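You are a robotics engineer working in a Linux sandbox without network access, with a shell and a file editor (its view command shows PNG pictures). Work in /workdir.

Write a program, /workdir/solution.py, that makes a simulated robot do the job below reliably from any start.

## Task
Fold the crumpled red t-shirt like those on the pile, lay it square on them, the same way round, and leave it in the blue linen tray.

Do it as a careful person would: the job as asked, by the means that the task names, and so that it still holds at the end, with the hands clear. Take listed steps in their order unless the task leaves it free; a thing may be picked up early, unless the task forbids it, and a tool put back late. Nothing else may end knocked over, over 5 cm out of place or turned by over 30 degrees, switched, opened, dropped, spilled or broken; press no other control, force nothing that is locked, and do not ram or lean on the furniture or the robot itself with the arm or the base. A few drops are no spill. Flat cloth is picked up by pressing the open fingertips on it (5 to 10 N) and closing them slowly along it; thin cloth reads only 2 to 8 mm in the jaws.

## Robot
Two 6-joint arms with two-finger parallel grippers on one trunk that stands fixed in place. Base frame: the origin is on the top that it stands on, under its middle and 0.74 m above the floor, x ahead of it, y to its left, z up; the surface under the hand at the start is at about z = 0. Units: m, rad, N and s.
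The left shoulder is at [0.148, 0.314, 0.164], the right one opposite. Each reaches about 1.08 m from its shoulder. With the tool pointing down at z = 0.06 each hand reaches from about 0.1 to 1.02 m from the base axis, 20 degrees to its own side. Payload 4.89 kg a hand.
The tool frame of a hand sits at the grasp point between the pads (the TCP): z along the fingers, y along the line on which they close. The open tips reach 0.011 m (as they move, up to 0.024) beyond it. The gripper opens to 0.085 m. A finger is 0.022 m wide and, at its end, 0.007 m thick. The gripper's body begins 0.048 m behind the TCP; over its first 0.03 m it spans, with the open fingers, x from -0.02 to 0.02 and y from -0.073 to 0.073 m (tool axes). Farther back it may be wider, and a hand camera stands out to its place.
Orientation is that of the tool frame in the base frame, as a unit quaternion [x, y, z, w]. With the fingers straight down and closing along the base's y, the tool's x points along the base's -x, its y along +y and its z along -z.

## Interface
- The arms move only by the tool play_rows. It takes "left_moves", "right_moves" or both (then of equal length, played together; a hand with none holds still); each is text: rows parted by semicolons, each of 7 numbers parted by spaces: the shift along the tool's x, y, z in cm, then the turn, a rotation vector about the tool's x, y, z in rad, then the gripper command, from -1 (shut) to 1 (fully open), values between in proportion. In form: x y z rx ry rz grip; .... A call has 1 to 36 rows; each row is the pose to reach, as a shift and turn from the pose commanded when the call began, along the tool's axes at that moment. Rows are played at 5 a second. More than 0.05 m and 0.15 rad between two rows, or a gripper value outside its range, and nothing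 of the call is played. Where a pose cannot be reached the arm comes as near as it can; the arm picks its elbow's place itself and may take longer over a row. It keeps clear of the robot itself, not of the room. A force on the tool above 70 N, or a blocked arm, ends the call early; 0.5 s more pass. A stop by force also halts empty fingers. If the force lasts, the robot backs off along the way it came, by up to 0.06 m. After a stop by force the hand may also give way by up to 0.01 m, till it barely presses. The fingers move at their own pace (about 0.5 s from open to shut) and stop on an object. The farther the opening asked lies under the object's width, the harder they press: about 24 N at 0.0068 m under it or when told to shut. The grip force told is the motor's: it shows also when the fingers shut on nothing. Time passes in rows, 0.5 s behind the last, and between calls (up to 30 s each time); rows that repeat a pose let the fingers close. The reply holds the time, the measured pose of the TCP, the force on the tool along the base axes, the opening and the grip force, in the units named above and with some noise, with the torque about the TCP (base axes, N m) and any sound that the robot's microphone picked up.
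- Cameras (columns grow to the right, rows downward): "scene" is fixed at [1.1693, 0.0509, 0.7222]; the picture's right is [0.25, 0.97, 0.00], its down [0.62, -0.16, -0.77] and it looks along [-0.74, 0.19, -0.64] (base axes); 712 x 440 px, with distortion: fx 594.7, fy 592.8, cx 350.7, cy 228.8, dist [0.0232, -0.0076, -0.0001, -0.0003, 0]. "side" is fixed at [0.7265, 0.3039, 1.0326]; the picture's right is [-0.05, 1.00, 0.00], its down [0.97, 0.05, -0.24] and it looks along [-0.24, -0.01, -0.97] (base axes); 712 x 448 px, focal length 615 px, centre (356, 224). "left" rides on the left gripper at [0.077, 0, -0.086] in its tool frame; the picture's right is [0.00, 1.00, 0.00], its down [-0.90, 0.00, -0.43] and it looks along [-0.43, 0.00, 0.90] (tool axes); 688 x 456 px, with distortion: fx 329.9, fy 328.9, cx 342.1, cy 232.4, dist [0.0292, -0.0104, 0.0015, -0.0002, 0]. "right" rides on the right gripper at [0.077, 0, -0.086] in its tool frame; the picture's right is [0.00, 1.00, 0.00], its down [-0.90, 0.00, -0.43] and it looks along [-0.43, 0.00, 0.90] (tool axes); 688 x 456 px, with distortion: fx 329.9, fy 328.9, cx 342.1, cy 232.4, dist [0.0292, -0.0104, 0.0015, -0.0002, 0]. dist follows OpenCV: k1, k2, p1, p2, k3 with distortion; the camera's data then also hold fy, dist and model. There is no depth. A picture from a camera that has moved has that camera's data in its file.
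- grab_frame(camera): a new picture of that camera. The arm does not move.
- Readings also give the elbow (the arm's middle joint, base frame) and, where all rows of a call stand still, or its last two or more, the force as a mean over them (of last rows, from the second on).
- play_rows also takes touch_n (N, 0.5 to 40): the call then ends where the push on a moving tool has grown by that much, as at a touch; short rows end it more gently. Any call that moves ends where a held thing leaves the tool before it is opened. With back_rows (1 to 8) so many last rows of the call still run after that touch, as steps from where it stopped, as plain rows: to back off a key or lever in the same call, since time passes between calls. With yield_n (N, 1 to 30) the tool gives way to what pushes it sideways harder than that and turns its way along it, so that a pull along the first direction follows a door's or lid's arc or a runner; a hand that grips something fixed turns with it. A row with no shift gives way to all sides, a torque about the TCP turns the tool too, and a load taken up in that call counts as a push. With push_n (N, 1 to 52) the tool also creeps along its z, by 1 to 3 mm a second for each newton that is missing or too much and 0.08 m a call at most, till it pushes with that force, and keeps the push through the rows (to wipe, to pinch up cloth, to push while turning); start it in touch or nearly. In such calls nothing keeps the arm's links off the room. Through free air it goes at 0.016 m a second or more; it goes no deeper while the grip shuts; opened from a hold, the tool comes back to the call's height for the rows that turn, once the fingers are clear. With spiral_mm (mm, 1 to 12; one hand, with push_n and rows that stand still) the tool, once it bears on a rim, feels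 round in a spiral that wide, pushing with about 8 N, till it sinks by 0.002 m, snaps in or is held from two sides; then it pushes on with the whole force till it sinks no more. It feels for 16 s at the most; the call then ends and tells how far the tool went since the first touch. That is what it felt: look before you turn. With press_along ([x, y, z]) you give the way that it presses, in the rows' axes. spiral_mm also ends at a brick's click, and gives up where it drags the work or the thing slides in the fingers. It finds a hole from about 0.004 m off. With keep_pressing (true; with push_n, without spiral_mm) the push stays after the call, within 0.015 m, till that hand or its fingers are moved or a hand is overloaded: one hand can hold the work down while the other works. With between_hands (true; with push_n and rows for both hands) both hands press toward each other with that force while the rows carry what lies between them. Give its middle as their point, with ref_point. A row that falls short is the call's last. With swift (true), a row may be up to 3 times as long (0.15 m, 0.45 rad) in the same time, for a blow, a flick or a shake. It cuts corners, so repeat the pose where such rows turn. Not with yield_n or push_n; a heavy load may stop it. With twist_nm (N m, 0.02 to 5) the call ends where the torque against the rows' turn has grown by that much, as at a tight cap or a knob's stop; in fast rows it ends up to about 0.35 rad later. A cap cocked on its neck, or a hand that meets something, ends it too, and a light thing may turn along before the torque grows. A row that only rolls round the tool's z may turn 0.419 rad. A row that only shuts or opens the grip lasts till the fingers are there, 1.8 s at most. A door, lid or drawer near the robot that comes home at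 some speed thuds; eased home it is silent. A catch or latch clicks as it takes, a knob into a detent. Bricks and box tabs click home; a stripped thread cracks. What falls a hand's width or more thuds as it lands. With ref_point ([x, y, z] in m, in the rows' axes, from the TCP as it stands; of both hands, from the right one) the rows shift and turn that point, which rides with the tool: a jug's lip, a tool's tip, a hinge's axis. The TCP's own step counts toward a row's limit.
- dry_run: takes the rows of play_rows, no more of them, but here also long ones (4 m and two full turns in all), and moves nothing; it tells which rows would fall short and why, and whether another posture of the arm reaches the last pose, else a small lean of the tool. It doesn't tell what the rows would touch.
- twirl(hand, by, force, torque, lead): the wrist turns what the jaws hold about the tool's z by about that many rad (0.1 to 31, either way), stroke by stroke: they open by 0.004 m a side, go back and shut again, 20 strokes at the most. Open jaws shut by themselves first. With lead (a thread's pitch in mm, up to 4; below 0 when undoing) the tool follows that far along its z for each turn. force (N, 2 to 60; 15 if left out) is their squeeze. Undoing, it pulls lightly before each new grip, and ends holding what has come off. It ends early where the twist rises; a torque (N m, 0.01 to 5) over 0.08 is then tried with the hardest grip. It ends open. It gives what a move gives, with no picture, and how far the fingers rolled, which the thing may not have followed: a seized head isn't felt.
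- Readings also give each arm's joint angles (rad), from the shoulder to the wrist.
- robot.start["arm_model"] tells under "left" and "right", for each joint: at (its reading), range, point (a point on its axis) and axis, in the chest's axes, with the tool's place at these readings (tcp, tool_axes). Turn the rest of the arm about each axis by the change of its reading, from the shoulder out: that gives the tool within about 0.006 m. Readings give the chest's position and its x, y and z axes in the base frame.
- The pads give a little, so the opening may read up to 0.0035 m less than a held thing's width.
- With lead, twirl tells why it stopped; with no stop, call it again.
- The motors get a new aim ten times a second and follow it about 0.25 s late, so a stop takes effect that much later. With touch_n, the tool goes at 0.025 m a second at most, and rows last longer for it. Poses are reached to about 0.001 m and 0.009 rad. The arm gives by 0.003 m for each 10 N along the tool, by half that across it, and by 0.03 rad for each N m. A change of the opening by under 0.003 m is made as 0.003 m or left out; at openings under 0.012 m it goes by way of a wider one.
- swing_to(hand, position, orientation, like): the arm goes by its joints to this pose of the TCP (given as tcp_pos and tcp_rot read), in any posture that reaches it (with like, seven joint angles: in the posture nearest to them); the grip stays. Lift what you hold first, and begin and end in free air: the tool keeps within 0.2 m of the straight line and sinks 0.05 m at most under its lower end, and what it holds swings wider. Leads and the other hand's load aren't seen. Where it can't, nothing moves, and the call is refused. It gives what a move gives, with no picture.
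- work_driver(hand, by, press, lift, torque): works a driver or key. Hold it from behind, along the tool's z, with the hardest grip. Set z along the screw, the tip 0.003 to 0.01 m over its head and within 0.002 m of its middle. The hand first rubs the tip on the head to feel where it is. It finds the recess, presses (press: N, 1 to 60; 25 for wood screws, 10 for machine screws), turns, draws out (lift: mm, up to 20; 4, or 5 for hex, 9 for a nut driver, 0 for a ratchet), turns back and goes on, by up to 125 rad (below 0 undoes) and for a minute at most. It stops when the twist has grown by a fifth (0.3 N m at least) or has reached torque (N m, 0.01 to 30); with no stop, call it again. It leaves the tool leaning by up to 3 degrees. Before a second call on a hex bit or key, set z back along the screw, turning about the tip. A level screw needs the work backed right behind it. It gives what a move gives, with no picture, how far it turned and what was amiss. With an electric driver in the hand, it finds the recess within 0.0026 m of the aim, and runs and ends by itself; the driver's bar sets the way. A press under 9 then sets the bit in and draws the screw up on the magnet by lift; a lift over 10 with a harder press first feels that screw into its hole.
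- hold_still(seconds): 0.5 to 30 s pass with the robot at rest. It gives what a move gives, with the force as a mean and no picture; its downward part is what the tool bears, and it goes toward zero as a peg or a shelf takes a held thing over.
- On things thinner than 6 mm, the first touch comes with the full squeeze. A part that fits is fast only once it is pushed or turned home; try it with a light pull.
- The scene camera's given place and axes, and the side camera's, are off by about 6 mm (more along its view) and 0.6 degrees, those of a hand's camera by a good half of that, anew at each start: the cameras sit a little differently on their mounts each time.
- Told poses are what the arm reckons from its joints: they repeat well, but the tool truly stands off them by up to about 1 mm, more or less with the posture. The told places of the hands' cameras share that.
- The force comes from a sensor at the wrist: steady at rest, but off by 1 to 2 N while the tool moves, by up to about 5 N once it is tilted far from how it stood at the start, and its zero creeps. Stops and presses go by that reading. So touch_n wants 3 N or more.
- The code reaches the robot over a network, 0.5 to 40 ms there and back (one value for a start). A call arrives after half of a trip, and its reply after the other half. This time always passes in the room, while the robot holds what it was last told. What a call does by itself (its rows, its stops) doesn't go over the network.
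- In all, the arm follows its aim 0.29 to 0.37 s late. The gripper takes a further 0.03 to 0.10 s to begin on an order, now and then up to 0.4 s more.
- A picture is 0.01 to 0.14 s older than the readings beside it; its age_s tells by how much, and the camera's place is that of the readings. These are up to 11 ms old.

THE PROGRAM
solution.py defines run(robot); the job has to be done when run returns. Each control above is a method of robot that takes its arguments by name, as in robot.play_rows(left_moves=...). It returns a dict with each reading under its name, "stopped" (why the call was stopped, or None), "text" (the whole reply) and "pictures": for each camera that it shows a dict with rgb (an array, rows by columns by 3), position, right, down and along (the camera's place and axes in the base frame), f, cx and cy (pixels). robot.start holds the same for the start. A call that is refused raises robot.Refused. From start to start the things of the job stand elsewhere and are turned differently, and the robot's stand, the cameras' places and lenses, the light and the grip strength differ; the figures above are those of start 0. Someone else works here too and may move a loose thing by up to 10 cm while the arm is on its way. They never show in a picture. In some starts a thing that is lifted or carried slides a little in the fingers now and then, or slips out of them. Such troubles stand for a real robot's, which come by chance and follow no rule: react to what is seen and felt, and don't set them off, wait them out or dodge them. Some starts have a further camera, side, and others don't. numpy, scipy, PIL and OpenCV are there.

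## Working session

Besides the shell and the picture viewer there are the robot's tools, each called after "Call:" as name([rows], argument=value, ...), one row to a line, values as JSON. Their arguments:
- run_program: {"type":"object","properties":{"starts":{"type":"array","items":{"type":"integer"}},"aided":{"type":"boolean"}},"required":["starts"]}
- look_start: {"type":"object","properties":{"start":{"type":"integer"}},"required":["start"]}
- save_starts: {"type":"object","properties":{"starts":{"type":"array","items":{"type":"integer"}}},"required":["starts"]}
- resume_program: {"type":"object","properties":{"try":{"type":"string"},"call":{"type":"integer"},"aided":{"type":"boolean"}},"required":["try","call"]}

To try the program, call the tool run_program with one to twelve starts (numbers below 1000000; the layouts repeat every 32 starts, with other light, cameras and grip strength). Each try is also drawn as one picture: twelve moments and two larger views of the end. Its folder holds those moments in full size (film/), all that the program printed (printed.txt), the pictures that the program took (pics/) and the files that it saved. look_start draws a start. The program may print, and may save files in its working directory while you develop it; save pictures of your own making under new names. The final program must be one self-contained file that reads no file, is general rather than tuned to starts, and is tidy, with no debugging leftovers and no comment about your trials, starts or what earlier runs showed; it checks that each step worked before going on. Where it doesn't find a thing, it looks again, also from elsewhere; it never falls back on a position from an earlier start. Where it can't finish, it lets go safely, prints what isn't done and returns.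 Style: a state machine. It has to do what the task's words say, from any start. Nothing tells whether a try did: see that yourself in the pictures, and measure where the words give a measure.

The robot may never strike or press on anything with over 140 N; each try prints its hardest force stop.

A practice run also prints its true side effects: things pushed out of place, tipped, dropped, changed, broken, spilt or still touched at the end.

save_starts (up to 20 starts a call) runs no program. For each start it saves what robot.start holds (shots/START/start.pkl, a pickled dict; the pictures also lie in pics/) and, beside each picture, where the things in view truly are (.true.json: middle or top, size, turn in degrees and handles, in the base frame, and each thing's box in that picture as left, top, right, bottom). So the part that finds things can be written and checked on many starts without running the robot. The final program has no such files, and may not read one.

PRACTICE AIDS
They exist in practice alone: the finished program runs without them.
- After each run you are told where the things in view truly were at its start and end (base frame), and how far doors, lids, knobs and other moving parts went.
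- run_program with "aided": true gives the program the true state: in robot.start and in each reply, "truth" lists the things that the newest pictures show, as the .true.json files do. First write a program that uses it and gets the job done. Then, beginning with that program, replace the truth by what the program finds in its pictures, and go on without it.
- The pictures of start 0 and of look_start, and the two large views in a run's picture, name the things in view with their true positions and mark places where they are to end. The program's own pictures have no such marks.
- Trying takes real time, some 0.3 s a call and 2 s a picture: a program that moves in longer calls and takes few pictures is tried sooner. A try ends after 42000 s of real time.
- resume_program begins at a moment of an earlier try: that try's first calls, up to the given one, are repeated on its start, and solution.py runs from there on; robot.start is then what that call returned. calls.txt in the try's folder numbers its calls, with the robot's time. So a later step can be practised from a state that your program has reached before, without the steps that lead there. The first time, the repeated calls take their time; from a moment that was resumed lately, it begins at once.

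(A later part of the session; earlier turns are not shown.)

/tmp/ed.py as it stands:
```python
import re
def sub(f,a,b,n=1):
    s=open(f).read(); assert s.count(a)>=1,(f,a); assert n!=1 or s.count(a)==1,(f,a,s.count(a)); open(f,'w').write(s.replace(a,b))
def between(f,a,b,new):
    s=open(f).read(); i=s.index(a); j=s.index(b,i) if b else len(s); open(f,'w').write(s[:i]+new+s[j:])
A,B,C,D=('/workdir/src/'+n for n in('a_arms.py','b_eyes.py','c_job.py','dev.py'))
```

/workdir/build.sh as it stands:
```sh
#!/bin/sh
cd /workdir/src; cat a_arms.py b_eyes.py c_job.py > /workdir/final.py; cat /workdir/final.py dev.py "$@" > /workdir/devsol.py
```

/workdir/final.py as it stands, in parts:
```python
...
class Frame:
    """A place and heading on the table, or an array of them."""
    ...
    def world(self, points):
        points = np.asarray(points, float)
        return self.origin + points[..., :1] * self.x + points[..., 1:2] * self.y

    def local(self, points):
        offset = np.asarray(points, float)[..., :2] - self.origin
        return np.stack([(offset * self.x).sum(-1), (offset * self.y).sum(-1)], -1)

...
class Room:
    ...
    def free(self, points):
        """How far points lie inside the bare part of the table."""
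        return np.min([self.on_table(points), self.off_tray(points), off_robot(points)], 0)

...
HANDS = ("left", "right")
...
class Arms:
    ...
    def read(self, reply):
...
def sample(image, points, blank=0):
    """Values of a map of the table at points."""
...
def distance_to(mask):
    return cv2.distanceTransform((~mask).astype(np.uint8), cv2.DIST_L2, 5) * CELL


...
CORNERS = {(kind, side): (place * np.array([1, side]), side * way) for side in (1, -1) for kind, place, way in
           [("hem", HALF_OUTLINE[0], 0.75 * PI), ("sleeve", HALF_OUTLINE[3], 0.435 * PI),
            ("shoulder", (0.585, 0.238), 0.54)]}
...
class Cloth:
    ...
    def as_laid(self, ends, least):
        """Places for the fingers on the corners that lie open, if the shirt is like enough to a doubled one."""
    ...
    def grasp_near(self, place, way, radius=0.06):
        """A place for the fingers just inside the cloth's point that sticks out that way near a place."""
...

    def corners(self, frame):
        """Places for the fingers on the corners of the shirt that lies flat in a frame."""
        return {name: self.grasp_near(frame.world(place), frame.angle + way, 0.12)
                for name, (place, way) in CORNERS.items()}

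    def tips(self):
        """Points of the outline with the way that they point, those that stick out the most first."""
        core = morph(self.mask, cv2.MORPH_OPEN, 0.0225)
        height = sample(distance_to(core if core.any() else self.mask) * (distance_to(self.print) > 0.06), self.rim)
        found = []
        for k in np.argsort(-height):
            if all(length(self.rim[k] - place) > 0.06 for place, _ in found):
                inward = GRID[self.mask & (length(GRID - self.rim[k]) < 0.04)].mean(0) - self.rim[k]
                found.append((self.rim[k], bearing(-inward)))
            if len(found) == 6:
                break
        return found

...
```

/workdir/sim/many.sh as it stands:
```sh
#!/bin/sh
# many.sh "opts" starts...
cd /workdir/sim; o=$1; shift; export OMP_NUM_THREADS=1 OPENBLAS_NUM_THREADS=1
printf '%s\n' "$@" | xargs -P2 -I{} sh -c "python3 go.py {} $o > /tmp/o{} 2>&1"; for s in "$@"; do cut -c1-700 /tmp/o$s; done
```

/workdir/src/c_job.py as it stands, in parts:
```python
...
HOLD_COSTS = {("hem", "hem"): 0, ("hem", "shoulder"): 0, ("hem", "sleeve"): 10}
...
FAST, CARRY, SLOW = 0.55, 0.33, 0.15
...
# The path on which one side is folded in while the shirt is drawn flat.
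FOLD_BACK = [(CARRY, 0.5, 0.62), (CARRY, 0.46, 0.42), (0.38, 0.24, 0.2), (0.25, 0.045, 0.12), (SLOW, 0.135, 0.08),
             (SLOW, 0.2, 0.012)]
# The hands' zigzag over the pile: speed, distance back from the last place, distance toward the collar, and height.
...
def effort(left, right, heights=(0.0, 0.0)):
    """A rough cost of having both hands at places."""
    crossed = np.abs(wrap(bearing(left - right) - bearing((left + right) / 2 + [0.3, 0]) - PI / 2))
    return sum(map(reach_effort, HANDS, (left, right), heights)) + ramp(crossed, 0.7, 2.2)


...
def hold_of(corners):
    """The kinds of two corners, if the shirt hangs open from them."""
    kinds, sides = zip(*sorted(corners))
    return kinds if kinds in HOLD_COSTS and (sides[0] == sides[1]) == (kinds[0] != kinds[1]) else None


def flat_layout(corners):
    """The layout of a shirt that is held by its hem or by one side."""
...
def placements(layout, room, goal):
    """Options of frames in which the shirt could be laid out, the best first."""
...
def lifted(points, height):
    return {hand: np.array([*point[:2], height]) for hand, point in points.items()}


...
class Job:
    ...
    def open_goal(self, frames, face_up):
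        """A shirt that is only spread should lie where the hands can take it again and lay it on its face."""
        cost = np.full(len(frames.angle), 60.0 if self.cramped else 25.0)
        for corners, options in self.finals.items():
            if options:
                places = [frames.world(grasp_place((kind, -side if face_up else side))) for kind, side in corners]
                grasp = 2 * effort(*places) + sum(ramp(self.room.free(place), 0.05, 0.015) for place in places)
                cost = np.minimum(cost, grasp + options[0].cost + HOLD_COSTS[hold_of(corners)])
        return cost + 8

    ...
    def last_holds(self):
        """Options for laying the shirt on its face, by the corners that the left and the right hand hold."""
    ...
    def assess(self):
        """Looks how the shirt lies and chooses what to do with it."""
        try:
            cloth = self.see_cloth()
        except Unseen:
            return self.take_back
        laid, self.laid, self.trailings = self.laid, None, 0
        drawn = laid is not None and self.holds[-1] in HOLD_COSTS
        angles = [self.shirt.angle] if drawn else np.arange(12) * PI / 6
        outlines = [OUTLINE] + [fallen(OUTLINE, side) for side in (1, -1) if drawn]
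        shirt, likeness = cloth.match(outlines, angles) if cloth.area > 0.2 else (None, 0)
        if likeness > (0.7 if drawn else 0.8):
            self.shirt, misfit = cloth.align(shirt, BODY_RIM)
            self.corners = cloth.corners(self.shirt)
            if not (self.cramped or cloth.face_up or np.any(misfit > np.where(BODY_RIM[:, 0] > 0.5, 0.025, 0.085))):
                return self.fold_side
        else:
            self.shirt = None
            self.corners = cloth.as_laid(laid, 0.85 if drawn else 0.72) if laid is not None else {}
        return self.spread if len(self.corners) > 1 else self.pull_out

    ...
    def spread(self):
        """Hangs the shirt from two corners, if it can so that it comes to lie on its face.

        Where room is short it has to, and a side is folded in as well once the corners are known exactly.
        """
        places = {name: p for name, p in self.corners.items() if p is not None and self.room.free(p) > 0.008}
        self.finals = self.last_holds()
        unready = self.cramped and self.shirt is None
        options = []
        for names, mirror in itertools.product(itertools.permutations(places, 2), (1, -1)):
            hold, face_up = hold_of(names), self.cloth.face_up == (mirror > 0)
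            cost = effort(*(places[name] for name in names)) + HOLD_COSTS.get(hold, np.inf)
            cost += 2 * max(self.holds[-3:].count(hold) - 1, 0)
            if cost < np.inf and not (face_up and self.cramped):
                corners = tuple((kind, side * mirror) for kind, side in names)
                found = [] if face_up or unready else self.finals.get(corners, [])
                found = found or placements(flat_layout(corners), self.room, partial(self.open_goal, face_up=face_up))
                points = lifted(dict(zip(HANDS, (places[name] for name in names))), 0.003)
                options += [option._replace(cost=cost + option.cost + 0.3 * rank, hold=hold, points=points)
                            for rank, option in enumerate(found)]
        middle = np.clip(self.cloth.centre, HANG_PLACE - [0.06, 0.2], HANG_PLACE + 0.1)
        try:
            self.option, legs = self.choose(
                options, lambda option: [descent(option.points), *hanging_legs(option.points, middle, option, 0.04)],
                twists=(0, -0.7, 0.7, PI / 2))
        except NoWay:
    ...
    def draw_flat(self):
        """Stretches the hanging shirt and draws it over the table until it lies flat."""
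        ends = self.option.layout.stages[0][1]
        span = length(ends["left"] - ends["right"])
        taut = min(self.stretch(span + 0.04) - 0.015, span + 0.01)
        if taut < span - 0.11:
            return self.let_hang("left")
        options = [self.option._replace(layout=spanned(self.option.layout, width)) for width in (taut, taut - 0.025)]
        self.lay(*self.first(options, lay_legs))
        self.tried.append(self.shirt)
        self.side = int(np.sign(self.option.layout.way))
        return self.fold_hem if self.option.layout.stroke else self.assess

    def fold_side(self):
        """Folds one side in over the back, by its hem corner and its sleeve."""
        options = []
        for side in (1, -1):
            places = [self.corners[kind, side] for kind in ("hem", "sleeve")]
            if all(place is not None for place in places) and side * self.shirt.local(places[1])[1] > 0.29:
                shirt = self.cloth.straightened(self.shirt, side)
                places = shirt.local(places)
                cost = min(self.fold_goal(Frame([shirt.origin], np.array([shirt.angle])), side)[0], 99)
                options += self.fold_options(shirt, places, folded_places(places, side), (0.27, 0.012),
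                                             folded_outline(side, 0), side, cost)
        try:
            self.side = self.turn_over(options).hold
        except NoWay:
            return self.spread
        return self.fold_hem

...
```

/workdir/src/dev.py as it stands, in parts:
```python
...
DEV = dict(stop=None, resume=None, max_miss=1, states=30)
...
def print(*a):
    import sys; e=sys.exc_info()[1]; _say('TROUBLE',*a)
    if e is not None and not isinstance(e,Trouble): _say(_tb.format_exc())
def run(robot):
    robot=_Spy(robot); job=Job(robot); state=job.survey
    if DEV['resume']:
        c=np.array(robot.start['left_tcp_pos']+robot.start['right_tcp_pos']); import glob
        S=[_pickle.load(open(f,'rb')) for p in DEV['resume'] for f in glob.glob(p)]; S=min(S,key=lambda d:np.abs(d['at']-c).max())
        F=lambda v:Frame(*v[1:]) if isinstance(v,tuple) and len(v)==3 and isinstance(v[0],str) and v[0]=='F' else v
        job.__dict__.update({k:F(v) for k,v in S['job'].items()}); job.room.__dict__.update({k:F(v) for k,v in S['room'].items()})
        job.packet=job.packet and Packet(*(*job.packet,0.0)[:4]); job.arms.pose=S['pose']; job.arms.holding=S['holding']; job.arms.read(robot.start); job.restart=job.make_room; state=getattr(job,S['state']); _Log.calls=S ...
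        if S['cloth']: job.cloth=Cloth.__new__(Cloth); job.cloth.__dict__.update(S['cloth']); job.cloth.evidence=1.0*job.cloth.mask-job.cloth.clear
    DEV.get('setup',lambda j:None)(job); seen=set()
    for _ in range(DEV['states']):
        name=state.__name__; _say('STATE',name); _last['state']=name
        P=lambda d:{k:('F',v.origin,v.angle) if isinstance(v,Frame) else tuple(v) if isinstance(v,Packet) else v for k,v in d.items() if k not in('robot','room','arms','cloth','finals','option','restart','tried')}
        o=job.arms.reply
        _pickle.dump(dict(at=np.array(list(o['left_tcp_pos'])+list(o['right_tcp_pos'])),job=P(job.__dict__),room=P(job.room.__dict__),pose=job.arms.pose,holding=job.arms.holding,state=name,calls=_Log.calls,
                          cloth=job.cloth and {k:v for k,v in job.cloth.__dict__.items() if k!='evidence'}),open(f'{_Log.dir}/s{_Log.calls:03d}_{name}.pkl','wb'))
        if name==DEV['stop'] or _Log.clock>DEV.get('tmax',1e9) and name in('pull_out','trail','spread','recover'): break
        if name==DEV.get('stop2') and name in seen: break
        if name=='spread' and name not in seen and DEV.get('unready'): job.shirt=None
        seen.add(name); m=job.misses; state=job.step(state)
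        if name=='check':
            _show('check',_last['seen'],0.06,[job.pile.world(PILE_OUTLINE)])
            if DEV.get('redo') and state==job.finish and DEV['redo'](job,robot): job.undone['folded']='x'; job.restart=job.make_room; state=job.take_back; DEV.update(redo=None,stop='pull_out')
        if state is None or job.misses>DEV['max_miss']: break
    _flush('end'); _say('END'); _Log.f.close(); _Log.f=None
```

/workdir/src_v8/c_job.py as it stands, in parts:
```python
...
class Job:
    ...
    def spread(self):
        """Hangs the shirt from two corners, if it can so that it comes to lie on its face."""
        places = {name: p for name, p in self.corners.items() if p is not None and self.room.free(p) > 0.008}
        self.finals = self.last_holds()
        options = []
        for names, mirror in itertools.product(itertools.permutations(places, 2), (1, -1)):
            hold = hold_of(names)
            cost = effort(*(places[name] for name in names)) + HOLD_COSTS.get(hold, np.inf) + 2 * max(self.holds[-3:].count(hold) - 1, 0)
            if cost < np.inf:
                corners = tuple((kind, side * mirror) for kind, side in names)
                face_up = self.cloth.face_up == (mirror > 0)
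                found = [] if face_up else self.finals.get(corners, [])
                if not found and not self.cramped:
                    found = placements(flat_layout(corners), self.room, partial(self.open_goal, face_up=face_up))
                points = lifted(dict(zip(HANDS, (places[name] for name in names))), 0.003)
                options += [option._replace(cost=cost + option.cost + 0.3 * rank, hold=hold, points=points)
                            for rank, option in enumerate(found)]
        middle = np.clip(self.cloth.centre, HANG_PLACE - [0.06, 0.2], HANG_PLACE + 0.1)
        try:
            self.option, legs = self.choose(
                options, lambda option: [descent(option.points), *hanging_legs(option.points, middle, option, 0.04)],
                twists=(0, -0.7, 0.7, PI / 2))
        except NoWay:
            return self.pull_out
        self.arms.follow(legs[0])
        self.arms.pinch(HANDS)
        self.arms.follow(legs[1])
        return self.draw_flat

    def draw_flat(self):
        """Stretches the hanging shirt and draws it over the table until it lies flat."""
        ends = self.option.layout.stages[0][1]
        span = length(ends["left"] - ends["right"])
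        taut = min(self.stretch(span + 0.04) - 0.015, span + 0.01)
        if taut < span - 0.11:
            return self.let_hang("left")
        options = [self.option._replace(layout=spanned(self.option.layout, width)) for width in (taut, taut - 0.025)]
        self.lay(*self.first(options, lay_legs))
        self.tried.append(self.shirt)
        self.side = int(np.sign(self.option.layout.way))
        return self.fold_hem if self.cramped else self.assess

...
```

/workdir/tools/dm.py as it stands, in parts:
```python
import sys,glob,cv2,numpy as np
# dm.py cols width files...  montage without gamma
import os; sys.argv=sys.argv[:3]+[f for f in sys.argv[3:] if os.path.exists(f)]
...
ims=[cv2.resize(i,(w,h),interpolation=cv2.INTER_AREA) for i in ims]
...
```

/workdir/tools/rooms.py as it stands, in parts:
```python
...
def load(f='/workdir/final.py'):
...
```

```bash
cd /workdir; for s in 4 9 23 28; do grep "match\|collar\|STATE fold_hem\|cloth area" sim/out/$s/log.txt | head -12 | cut -c1-110; echo; done; python3 tools/dm.py 4 480 $(for s in 4 9 23 28; do ls sim/out/$s/d*.jpg | sed -n 3,6p; done)
```

```text
    6s t=  3.4 #5   cloth area 0.047 hidden 0.0000 up False letters False at [0.238, -0.048]
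   17s t= 20.3 #17   cloth area 0.256 hidden 0.0027 up True letters True at [0.426, 0.107]
   17s t= 21.2 #20   cloth area 0.265 hidden 0.0000 up True letters True at [0.433, 0.119]
   18s t= 21.2 #20   match (0.699,0.315,225.1) iou 0.965
   25s t= 41.4 #29   cloth area 0.219 hidden 0.0007 up False letters False at [0.385, 0.168]
   25s t= 42.1 #32   cloth area 0.218 hidden 0.0000 up False letters False at [0.385, 0.168]
   25s t= 42.1 #32   match (0.606,0.431,-137.1) iou 0.804
   30s t= 58.6 #38 STATE fold_hem
   31s t= 60.9 #41   cloth area 0.183 hidden 0.0006 up False letters False at [0.392, 0.154]
   31s t= 61.6 #44   cloth area 0.183 hidden 0.0003 up False letters False at [0.392, 0.154]
   31s t= 61.6 #44   match (0.663,0.347,-139.5) iou 0.795
   37s t= 75.7 #50   cloth area 0.085 hidden 0.0019 up True letters True at [0.59, 0.072]

    5s t=  3.4 #5   cloth area 0.046 hidden 0.0000 up False letters False at [0.264, 0.053]
   15s t= 18.5 #17   cloth area 0.269 hidden 0.0013 up True letters True at [0.435, 0.121]
   16s t= 19.4 #20   cloth area 0.266 hidden 0.0000 up True letters True at [0.437, 0.121]
   16s t= 19.4 #20   match (0.700,0.319,225.6) iou 0.980
   24s t= 39.6 #29   cloth area 0.227 hidden 0.0002 up False letters False at [0.389, 0.161]
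   24s t= 39.6 #29   match (0.595,0.428,-133.6) iou 0.824
   34s t= 56.5 #35 STATE fold_hem
   35s t= 59.0 #38   cloth area 0.169 hidden 0.0003 up False letters False at [0.324, -0.016]
   35s t= 59.0 #38   match (0.403,0.284,-111.5) iou 0.808
   40s t= 76.2 #44 STATE fold_hem
   41s t= 78.5 #47   cloth area 0.204 hidden 0.0005 up False letters False at [0.362, 0.151]
   41s t= 78.5 #47   match (0.656,0.318,-141.8) iou 0.866

    5s t=  3.4 #5   cloth area 0.050 hidden 0.0000 up False letters False at [0.237, -0.045]
   12s t= 20.5 #17   cloth area 0.254 hidden 0.0027 up True letters True at [0.427, 0.111]
   13s t= 21.4 #20   cloth area 0.265 hidden 0.0000 up True letters True at [0.433, 0.124]
   13s t= 21.4 #20   match (0.699,0.318,224.9) iou 0.996
   23s t= 41.9 #29   cloth area 0.221 hidden 0.0000 up False letters False at [0.427, 0.096]
   23s t= 41.9 #29   match (0.765,0.177,-159.9) iou 0.876
   28s t= 58.7 #35 STATE fold_hem
   30s t= 61.2 #38   cloth area 0.152 hidden 0.0013 up False letters False at [0.304, -0.031]
   30s t= 62.1 #41   cloth area 0.154 hidden 0.0000 up False letters False at [0.299, -0.035]
   30s t= 62.1 #41   match (0.384,0.251,-110.7) iou 0.752
   37s t= 75.9 #47   cloth area 0.047 hidden 0.0035 up False letters False at [0.508, 0.19]
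   45s t= 93.3 #54   cloth area 0.112 hidden 0.0000 up True letters True at [0.53, 0.156]

    5s t=  3.4 #5   cloth area 0.043 hidden 0.0000 up False letters False at [0.262, -0.008]
   14s t= 20.5 #17   cloth area 0.262 hidden 0.0021 up True letters True at [0.441, 0.115]
   14s t= 21.4 #20   cloth area 0.267 hidden 0.0000 up True letters True at [0.443, 0.123]
   14s t= 21.4 #20   match (0.710,0.316,224.3) iou 0.984
   24s t= 42.3 #29   cloth area 0.238 hidden 0.0000 up False letters False at [0.413, 0.101]
   24s t= 42.3 #29   match (0.718,0.221,-152.5) iou 0.890
   30s t= 59.7 #35 STATE fold_hem
   31s t= 62.6 #38   cloth area 0.170 hidden 0.0007 up False letters False at [0.322, -0.027]
   32s t= 63.5 #41   cloth area 0.167 hidden 0.0000 up False letters False at [0.319, -0.029]
   32s t= 63.5 #41   match (0.411,0.263,-112.8) iou 0.811
   38s t= 81.0 #47 STATE fold_hem
   39s t= 83.3 #50   cloth area 0.196 hidden 0.0000 up False letters False at [0.376, 0.139]
```

View /workdir/view/o.jpg

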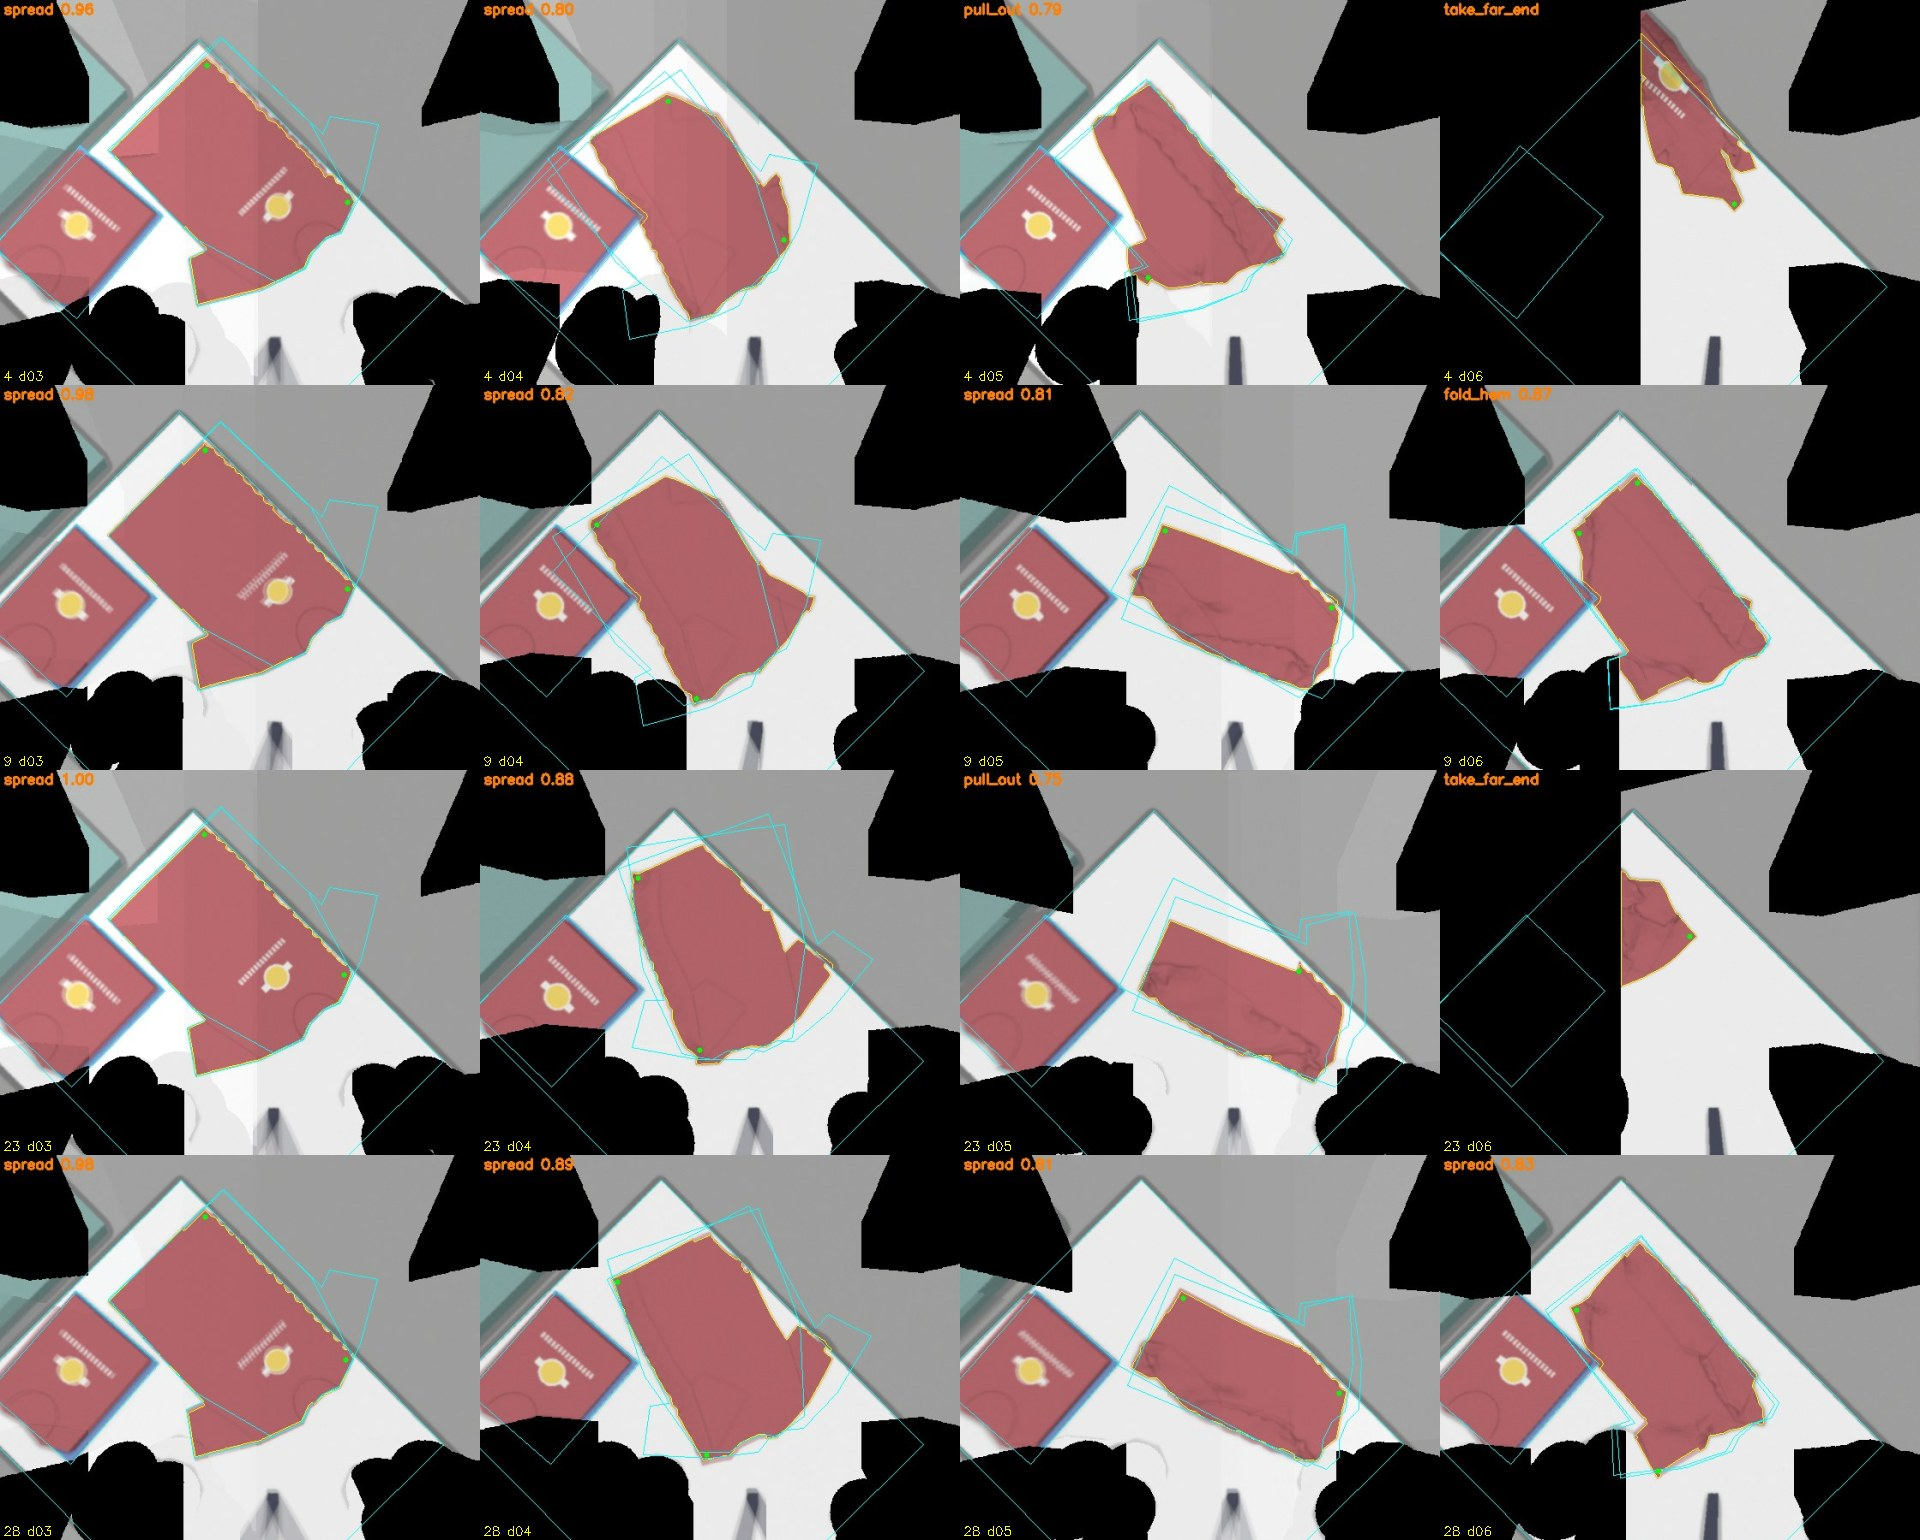

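```bash
cd /workdir; cat > /tmp/hp.py <<'E'
import sys,glob,pickle,re,numpy as np
sys.path.insert(0,'/workdir'); import final as F
for run in sorted(glob.glob('/workdir/runs/01[2-6]_*')):
    log=open(run+'/log.txt').read()
    for st in sorted(glob.glob(run+'/s*_assess.pkl')):
        J=pickle.load(open(st,'rb'))['job']; n=int(st.split('/')[-1][1:4])
        if J['laid'] is None or J['holds'][-1] not in F.HOLD_COSTS: continue
        i=log.index(f'#{n} STATE assess'); rest=log[i:]; rest=rest[:rest.index('STATE',20)] if 'STATE' in rest[20:] else rest
        m=re.search(r'align \(([^)]*)\)',rest)
        prev=re.findall(r'doubled iou (\S+)|match .* iou (\S+)',log[:i])[-1]
        if not m: print(run[14:],J['holds'][-1],prev,'failed'); continue
        p=eval(m[1]); fr=F.Frame(p[:2],np.radians(p[2])); q=fr.local(J['laid']); q=q[np.argsort(q[:,0])]
        print(run[14:],J['holds'][-1],prev,np.abs(q).round(3).tolist(),re.search(r'iou (\S+)',rest)[1])
E
python3 /tmp/hp.py
```

```text
012_start0 ('hem', 'shoulder') ('0.921', '') [[0.004, 0.219], [0.571, 0.235]] 0.933
012_start21 ('hem', 'shoulder') ('0.915', '') [[0.023, 0.238], [0.578, 0.205]] 0.914
012_start3 ('hem', 'shoulder') ('0.919', '') [[0.018, 0.236], [0.578, 0.194]] 0.907
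012_start7 ('hem', 'shoulder') ('0.897', '') [[0.012, 0.213], [0.551, 0.205]] 0.950
013_start11 ('hem', 'shoulder') ('0.909', '') [[0.053, 0.245], [0.587, 0.224]] 0.830
013_start11 ('hem', 'shoulder') ('', '0.830') [[0.029, 0.194], [0.583, 0.194]] 0.899
013_start13 ('hem', 'shoulder') ('0.894', '') [[0.032, 0.236], [0.576, 0.208]] 0.854
013_start13 ('hem', 'shoulder') ('', '0.854') [[0.029, 0.234], [0.596, 0.217]] 0.875
013_start13 ('hem', 'shoulder') ('', '0.875') [[0.003, 0.203], [0.573, 0.181]] 0.898
013_start7 ('hem', 'shoulder') ('0.906', '') [[0.006, 0.199], [0.558, 0.202]] 0.915
013_start8 ('hem', 'shoulder') ('0.821', '') [[0.087, 0.226], [0.64, 0.122]] 0.871
013_start8 ('hem', 'shoulder') ('', '0.871') [[0.007, 0.231], [0.567, 0.231]] 0.930
014_start34 ('hem', 'hem') ('0.784', '') [[0.05, 0.197], [0.09, 0.241]] 0.868
014_start34 ('hem', 'shoulder') ('', '0.868') [[0.003, 0.168], [0.552, 0.24]] 0.947
014_start37 ('hem', 'shoulder') ('0.785', '') [[0.004, 0.192], [0.559, 0.277]] 0.937
014_start37 ('hem', 'shoulder') ('', '0.937') [[0.022, 0.272], [0.581, 0.213]] 0.917
014_start46 ('hem', 'shoulder') ('0.920', '') [[0.008, 0.221], [0.571, 0.206]] 0.960
015_start38 ('hem', 'shoulder') ('0.810', '') [[0.064, 0.222], [0.625, 0.17]] 0.926
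015_start38 ('hem', 'shoulder') ('', '0.926') [[0.02, 0.272], [0.578, 0.218]] 0.896
015_start42 ('hem', 'shoulder') ('0.907', '') [[0.007, 0.219], [0.571, 0.214]] 0.969
015_start47 ('hem', 'shoulder') ('0.899', '') [[0.008, 0.248], [0.559, 0.228]] 0.901
015_start47 ('hem', 'shoulder') ('', '0.901') [[0.004, 0.216], [0.555, 0.243]] 0.932
015_start48 ('hem', 'shoulder') ('0.909', '') [[0.015, 0.201], [0.55, 0.241]] 0.916
015_start48 ('hem', 'shoulder') ('', '0.916') [[0.002, 0.238], [0.562, 0.223]] 0.942
016_start50 ('hem', 'shoulder') ('0.888', '') [[0.008, 0.179], [0.556, 0.211]] 0.933
016_start50 ('hem', 'shoulder') ('', '0.933') [[0.013, 0.169], [0.567, 0.2]] 0.920
016_start51 ('hem', 'shoulder') ('0.886', '') failed
016_start51 ('hem', 'sleeve') ('0.751', '') failed
016_start51 ('hem', 'shoulder') ('0.800', '') failed
016_start56 ('hem', 'shoulder') ('0.896', '') [[0.003, 0.093], [0.546, 0.194]] 0.837
016_start56 ('hem', 'shoulder') ('', '0.837') [[0.006, 0.227], [0.566, 0.222]] 0.903
```

```bash
cd /workdir; cat > /tmp/e4.py <<'E'
exec(open('/tmp/ed.py').read())
sub(C,"60.0 if self.cramped else 25.0","25.0")
sub(D,"        if name=='spread' and name not in seen and DEV.get('unready'): job.shirt=None\n","")
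between(C,'''        """Hangs the shirt from two corners, if it can''',"                points = lifted(dict(zip(HANDS, (places[name]",'''        """Hangs the shirt from two corners, if it can so that it comes to lie on its face."""
        places = {name: p for name, p in self.corners.items() if p is not None and self.room.free(p) > 0.008}
        self.finals = self.last_holds()
        options = []
        for names, mirror in itertools.product(itertools.permutations(places, 2), (1, -1)):
            hold, face_up = hold_of(names), self.cloth.face_up == (mirror > 0)
            cost = effort(*(places[name] for name in names)) + HOLD_COSTS.get(hold, np.inf)
            cost += 2 * max(self.holds[-3:].count(hold) - 1, 0)
            if cost < np.inf:
                corners = tuple((kind, side * mirror) for kind, side in names)
                found = [] if face_up else self.finals.get(corners, [])
                if not found and not self.cramped:
                    found = placements(flat_layout(corners), self.room, partial(self.open_goal, face_up=face_up))
''')
sub(C,"            self.shirt = None\n            self.corners = cloth.as_laid(laid, 0.85 if drawn else 0.72) if laid is not None else {}",
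      "            self.corners = {} if laid is None else cloth.as_laid(laid, 0.86 if drawn or self.cramped else 0.72)")
sub(C,"return self.fold_hem if self.option.layout.stroke else self.assess","return self.fold_hem if self.cramped else self.assess")
sub(C,"(0.25, 0.045, 0.12), (SLOW, 0.135, 0.08),\n             (SLOW, 0.2, 0.012)]","(0.25, 0.043, 0.115), (SLOW, 0.13, 0.075),\n             (SLOW, 0.19, 0.012)]")
between(B,"    def corners(self, frame):","    def tips(self):",'''    def corners(self, frame):
        """Places for the fingers on those corners of the flat shirt that lie on the bare table."""
        beyond = distance_to(self.bare)
        return {name: self.grasp_near(frame.world(place), frame.angle + way, 0.12)
                for name, (place, way) in CORNERS.items() if sample(beyond, frame.world(place)) < 0.045}

''')
sub(C,'[self.corners[kind, side] for kind in ("hem", "sleeve")]','[self.corners.get((kind, side)) for kind in ("hem", "sleeve")]')
E
python3 /tmp/e4.py; ./build.sh; timeout 280 sim/many.sh "states=12 max_miss=3 'flat2=(0.44,0.1,-135,-1)'" 4 9 23 28; timeout 280 sim/many.sh "states=11 max_miss=2 every=9 'flat=(0.5,-0.06,-100,-1)'" 17 20 25 26
```

```text
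4 63s t=106 (np.False_, 'tray 0.010 edges(near far right left) [-1.9 -1.9  1.7  1.7] fill 0.85 neck [-0.14   0.038  0.045] up True top 0.085') []
   survey make_room assess spread draw_flat fold_hem measure fetch_tray drape check finish
9 34s t=75 (np.False_, 'tray 0.353 edges(near far right left) [-39.2  47.   66.  -30.1] fill 0.29 neck [ 0.42  -0.786  0.003] up False top 0.031') []
   survey make_room assess spread pull_out trail take_far_end lay_open assess spread draw_flat fold_hem
23 32s t=87 (np.False_, 'tray 0.355 edges(near far right left) [-45.5  46.4  63.7 -50.1] fill 0.14 neck [ 0.479 -0.737  0.003] up False top 0.053') []
   survey make_room assess spread pull_out trail take_far_end lay_open assess spread draw_flat fold_hem
28 33s t=77 (np.False_, 'tray 0.350 edges(near far right left) [-42.3  41.1  63.8 -34.6] fill 0.35 neck [ 0.399 -0.758  0.002] up False top 0.048') []
   survey make_room assess spread pull_out trail take_far_end lay_open assess spread draw_flat fold_hem
17 40s t=76 (np.False_, 'tray 0.301 edges(near far right left) [ 0.9 -1.8  1.2 -0.2] fill 0.85 neck [-0.168 -0.008  0.016] up True top 0.088') []
   survey make_room assess spread draw_flat assess fold_side fold_hem measure fetch_tray drape
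20 20s t=56 (np.False_, 'tray 0.000 edges(near far right left) [ 36.9 -13.7  77.9 -39.9] fill 0.23 neck [-0.157 -0.877  0.002] up False top 0.025') []
   survey make_room assess spread draw_flat assess fold_side fold_hem spread draw_flat assess
25 42s t=73 (np.False_, 'tray 0.306 edges(near far right left) [-0.6  0.7  2.5  0.3] fill 0.85 neck [-0.165  0.015  0.026] up True top 0.094') []
   survey make_room assess spread draw_flat assess fold_side fold_hem measure fetch_tray drape
26 28s t=78 (np.False_, 'tray 0.303 edges(near far right left) [ 0.3  1.   1.7 -0.1] fill 0.87 neck [-0.164  0.006  0.015] up True top 0.104') []
   survey make_room assess spread draw_flat assess fold_side fold_hem measure fetch_tray drape
```

```bash
cd /workdir; ls; wc -l src/*.py final.py; cat real.sh build.sh
```

```text
build.sh
devsol.py
exp
final.py
pics
real.sh
runs
shots
sim
solution.py
src
src_F
src_v1
src_v2
src_v3
src_v4
src_v5
src_v6
src_v7
src_v8
start0
tools
view
   481 src/a_arms.py
   421 src/b_eyes.py
   974 src/c_job.py
   124 src/dev.py
  1876 final.py
  3876 total
#!/bin/sh
# real.sh "DEV options" [extra src]
cd /workdir; o=$1; shift; ./build.sh "$@"; cp devsol.py solution.py; echo "DEV.update($o)" >> solution.py
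#!/bin/sh
cd /workdir/src; cat a_arms.py b_eyes.py c_job.py > /workdir/final.py; cat /workdir/final.py dev.py "$@" > /workdir/devsol.py
```

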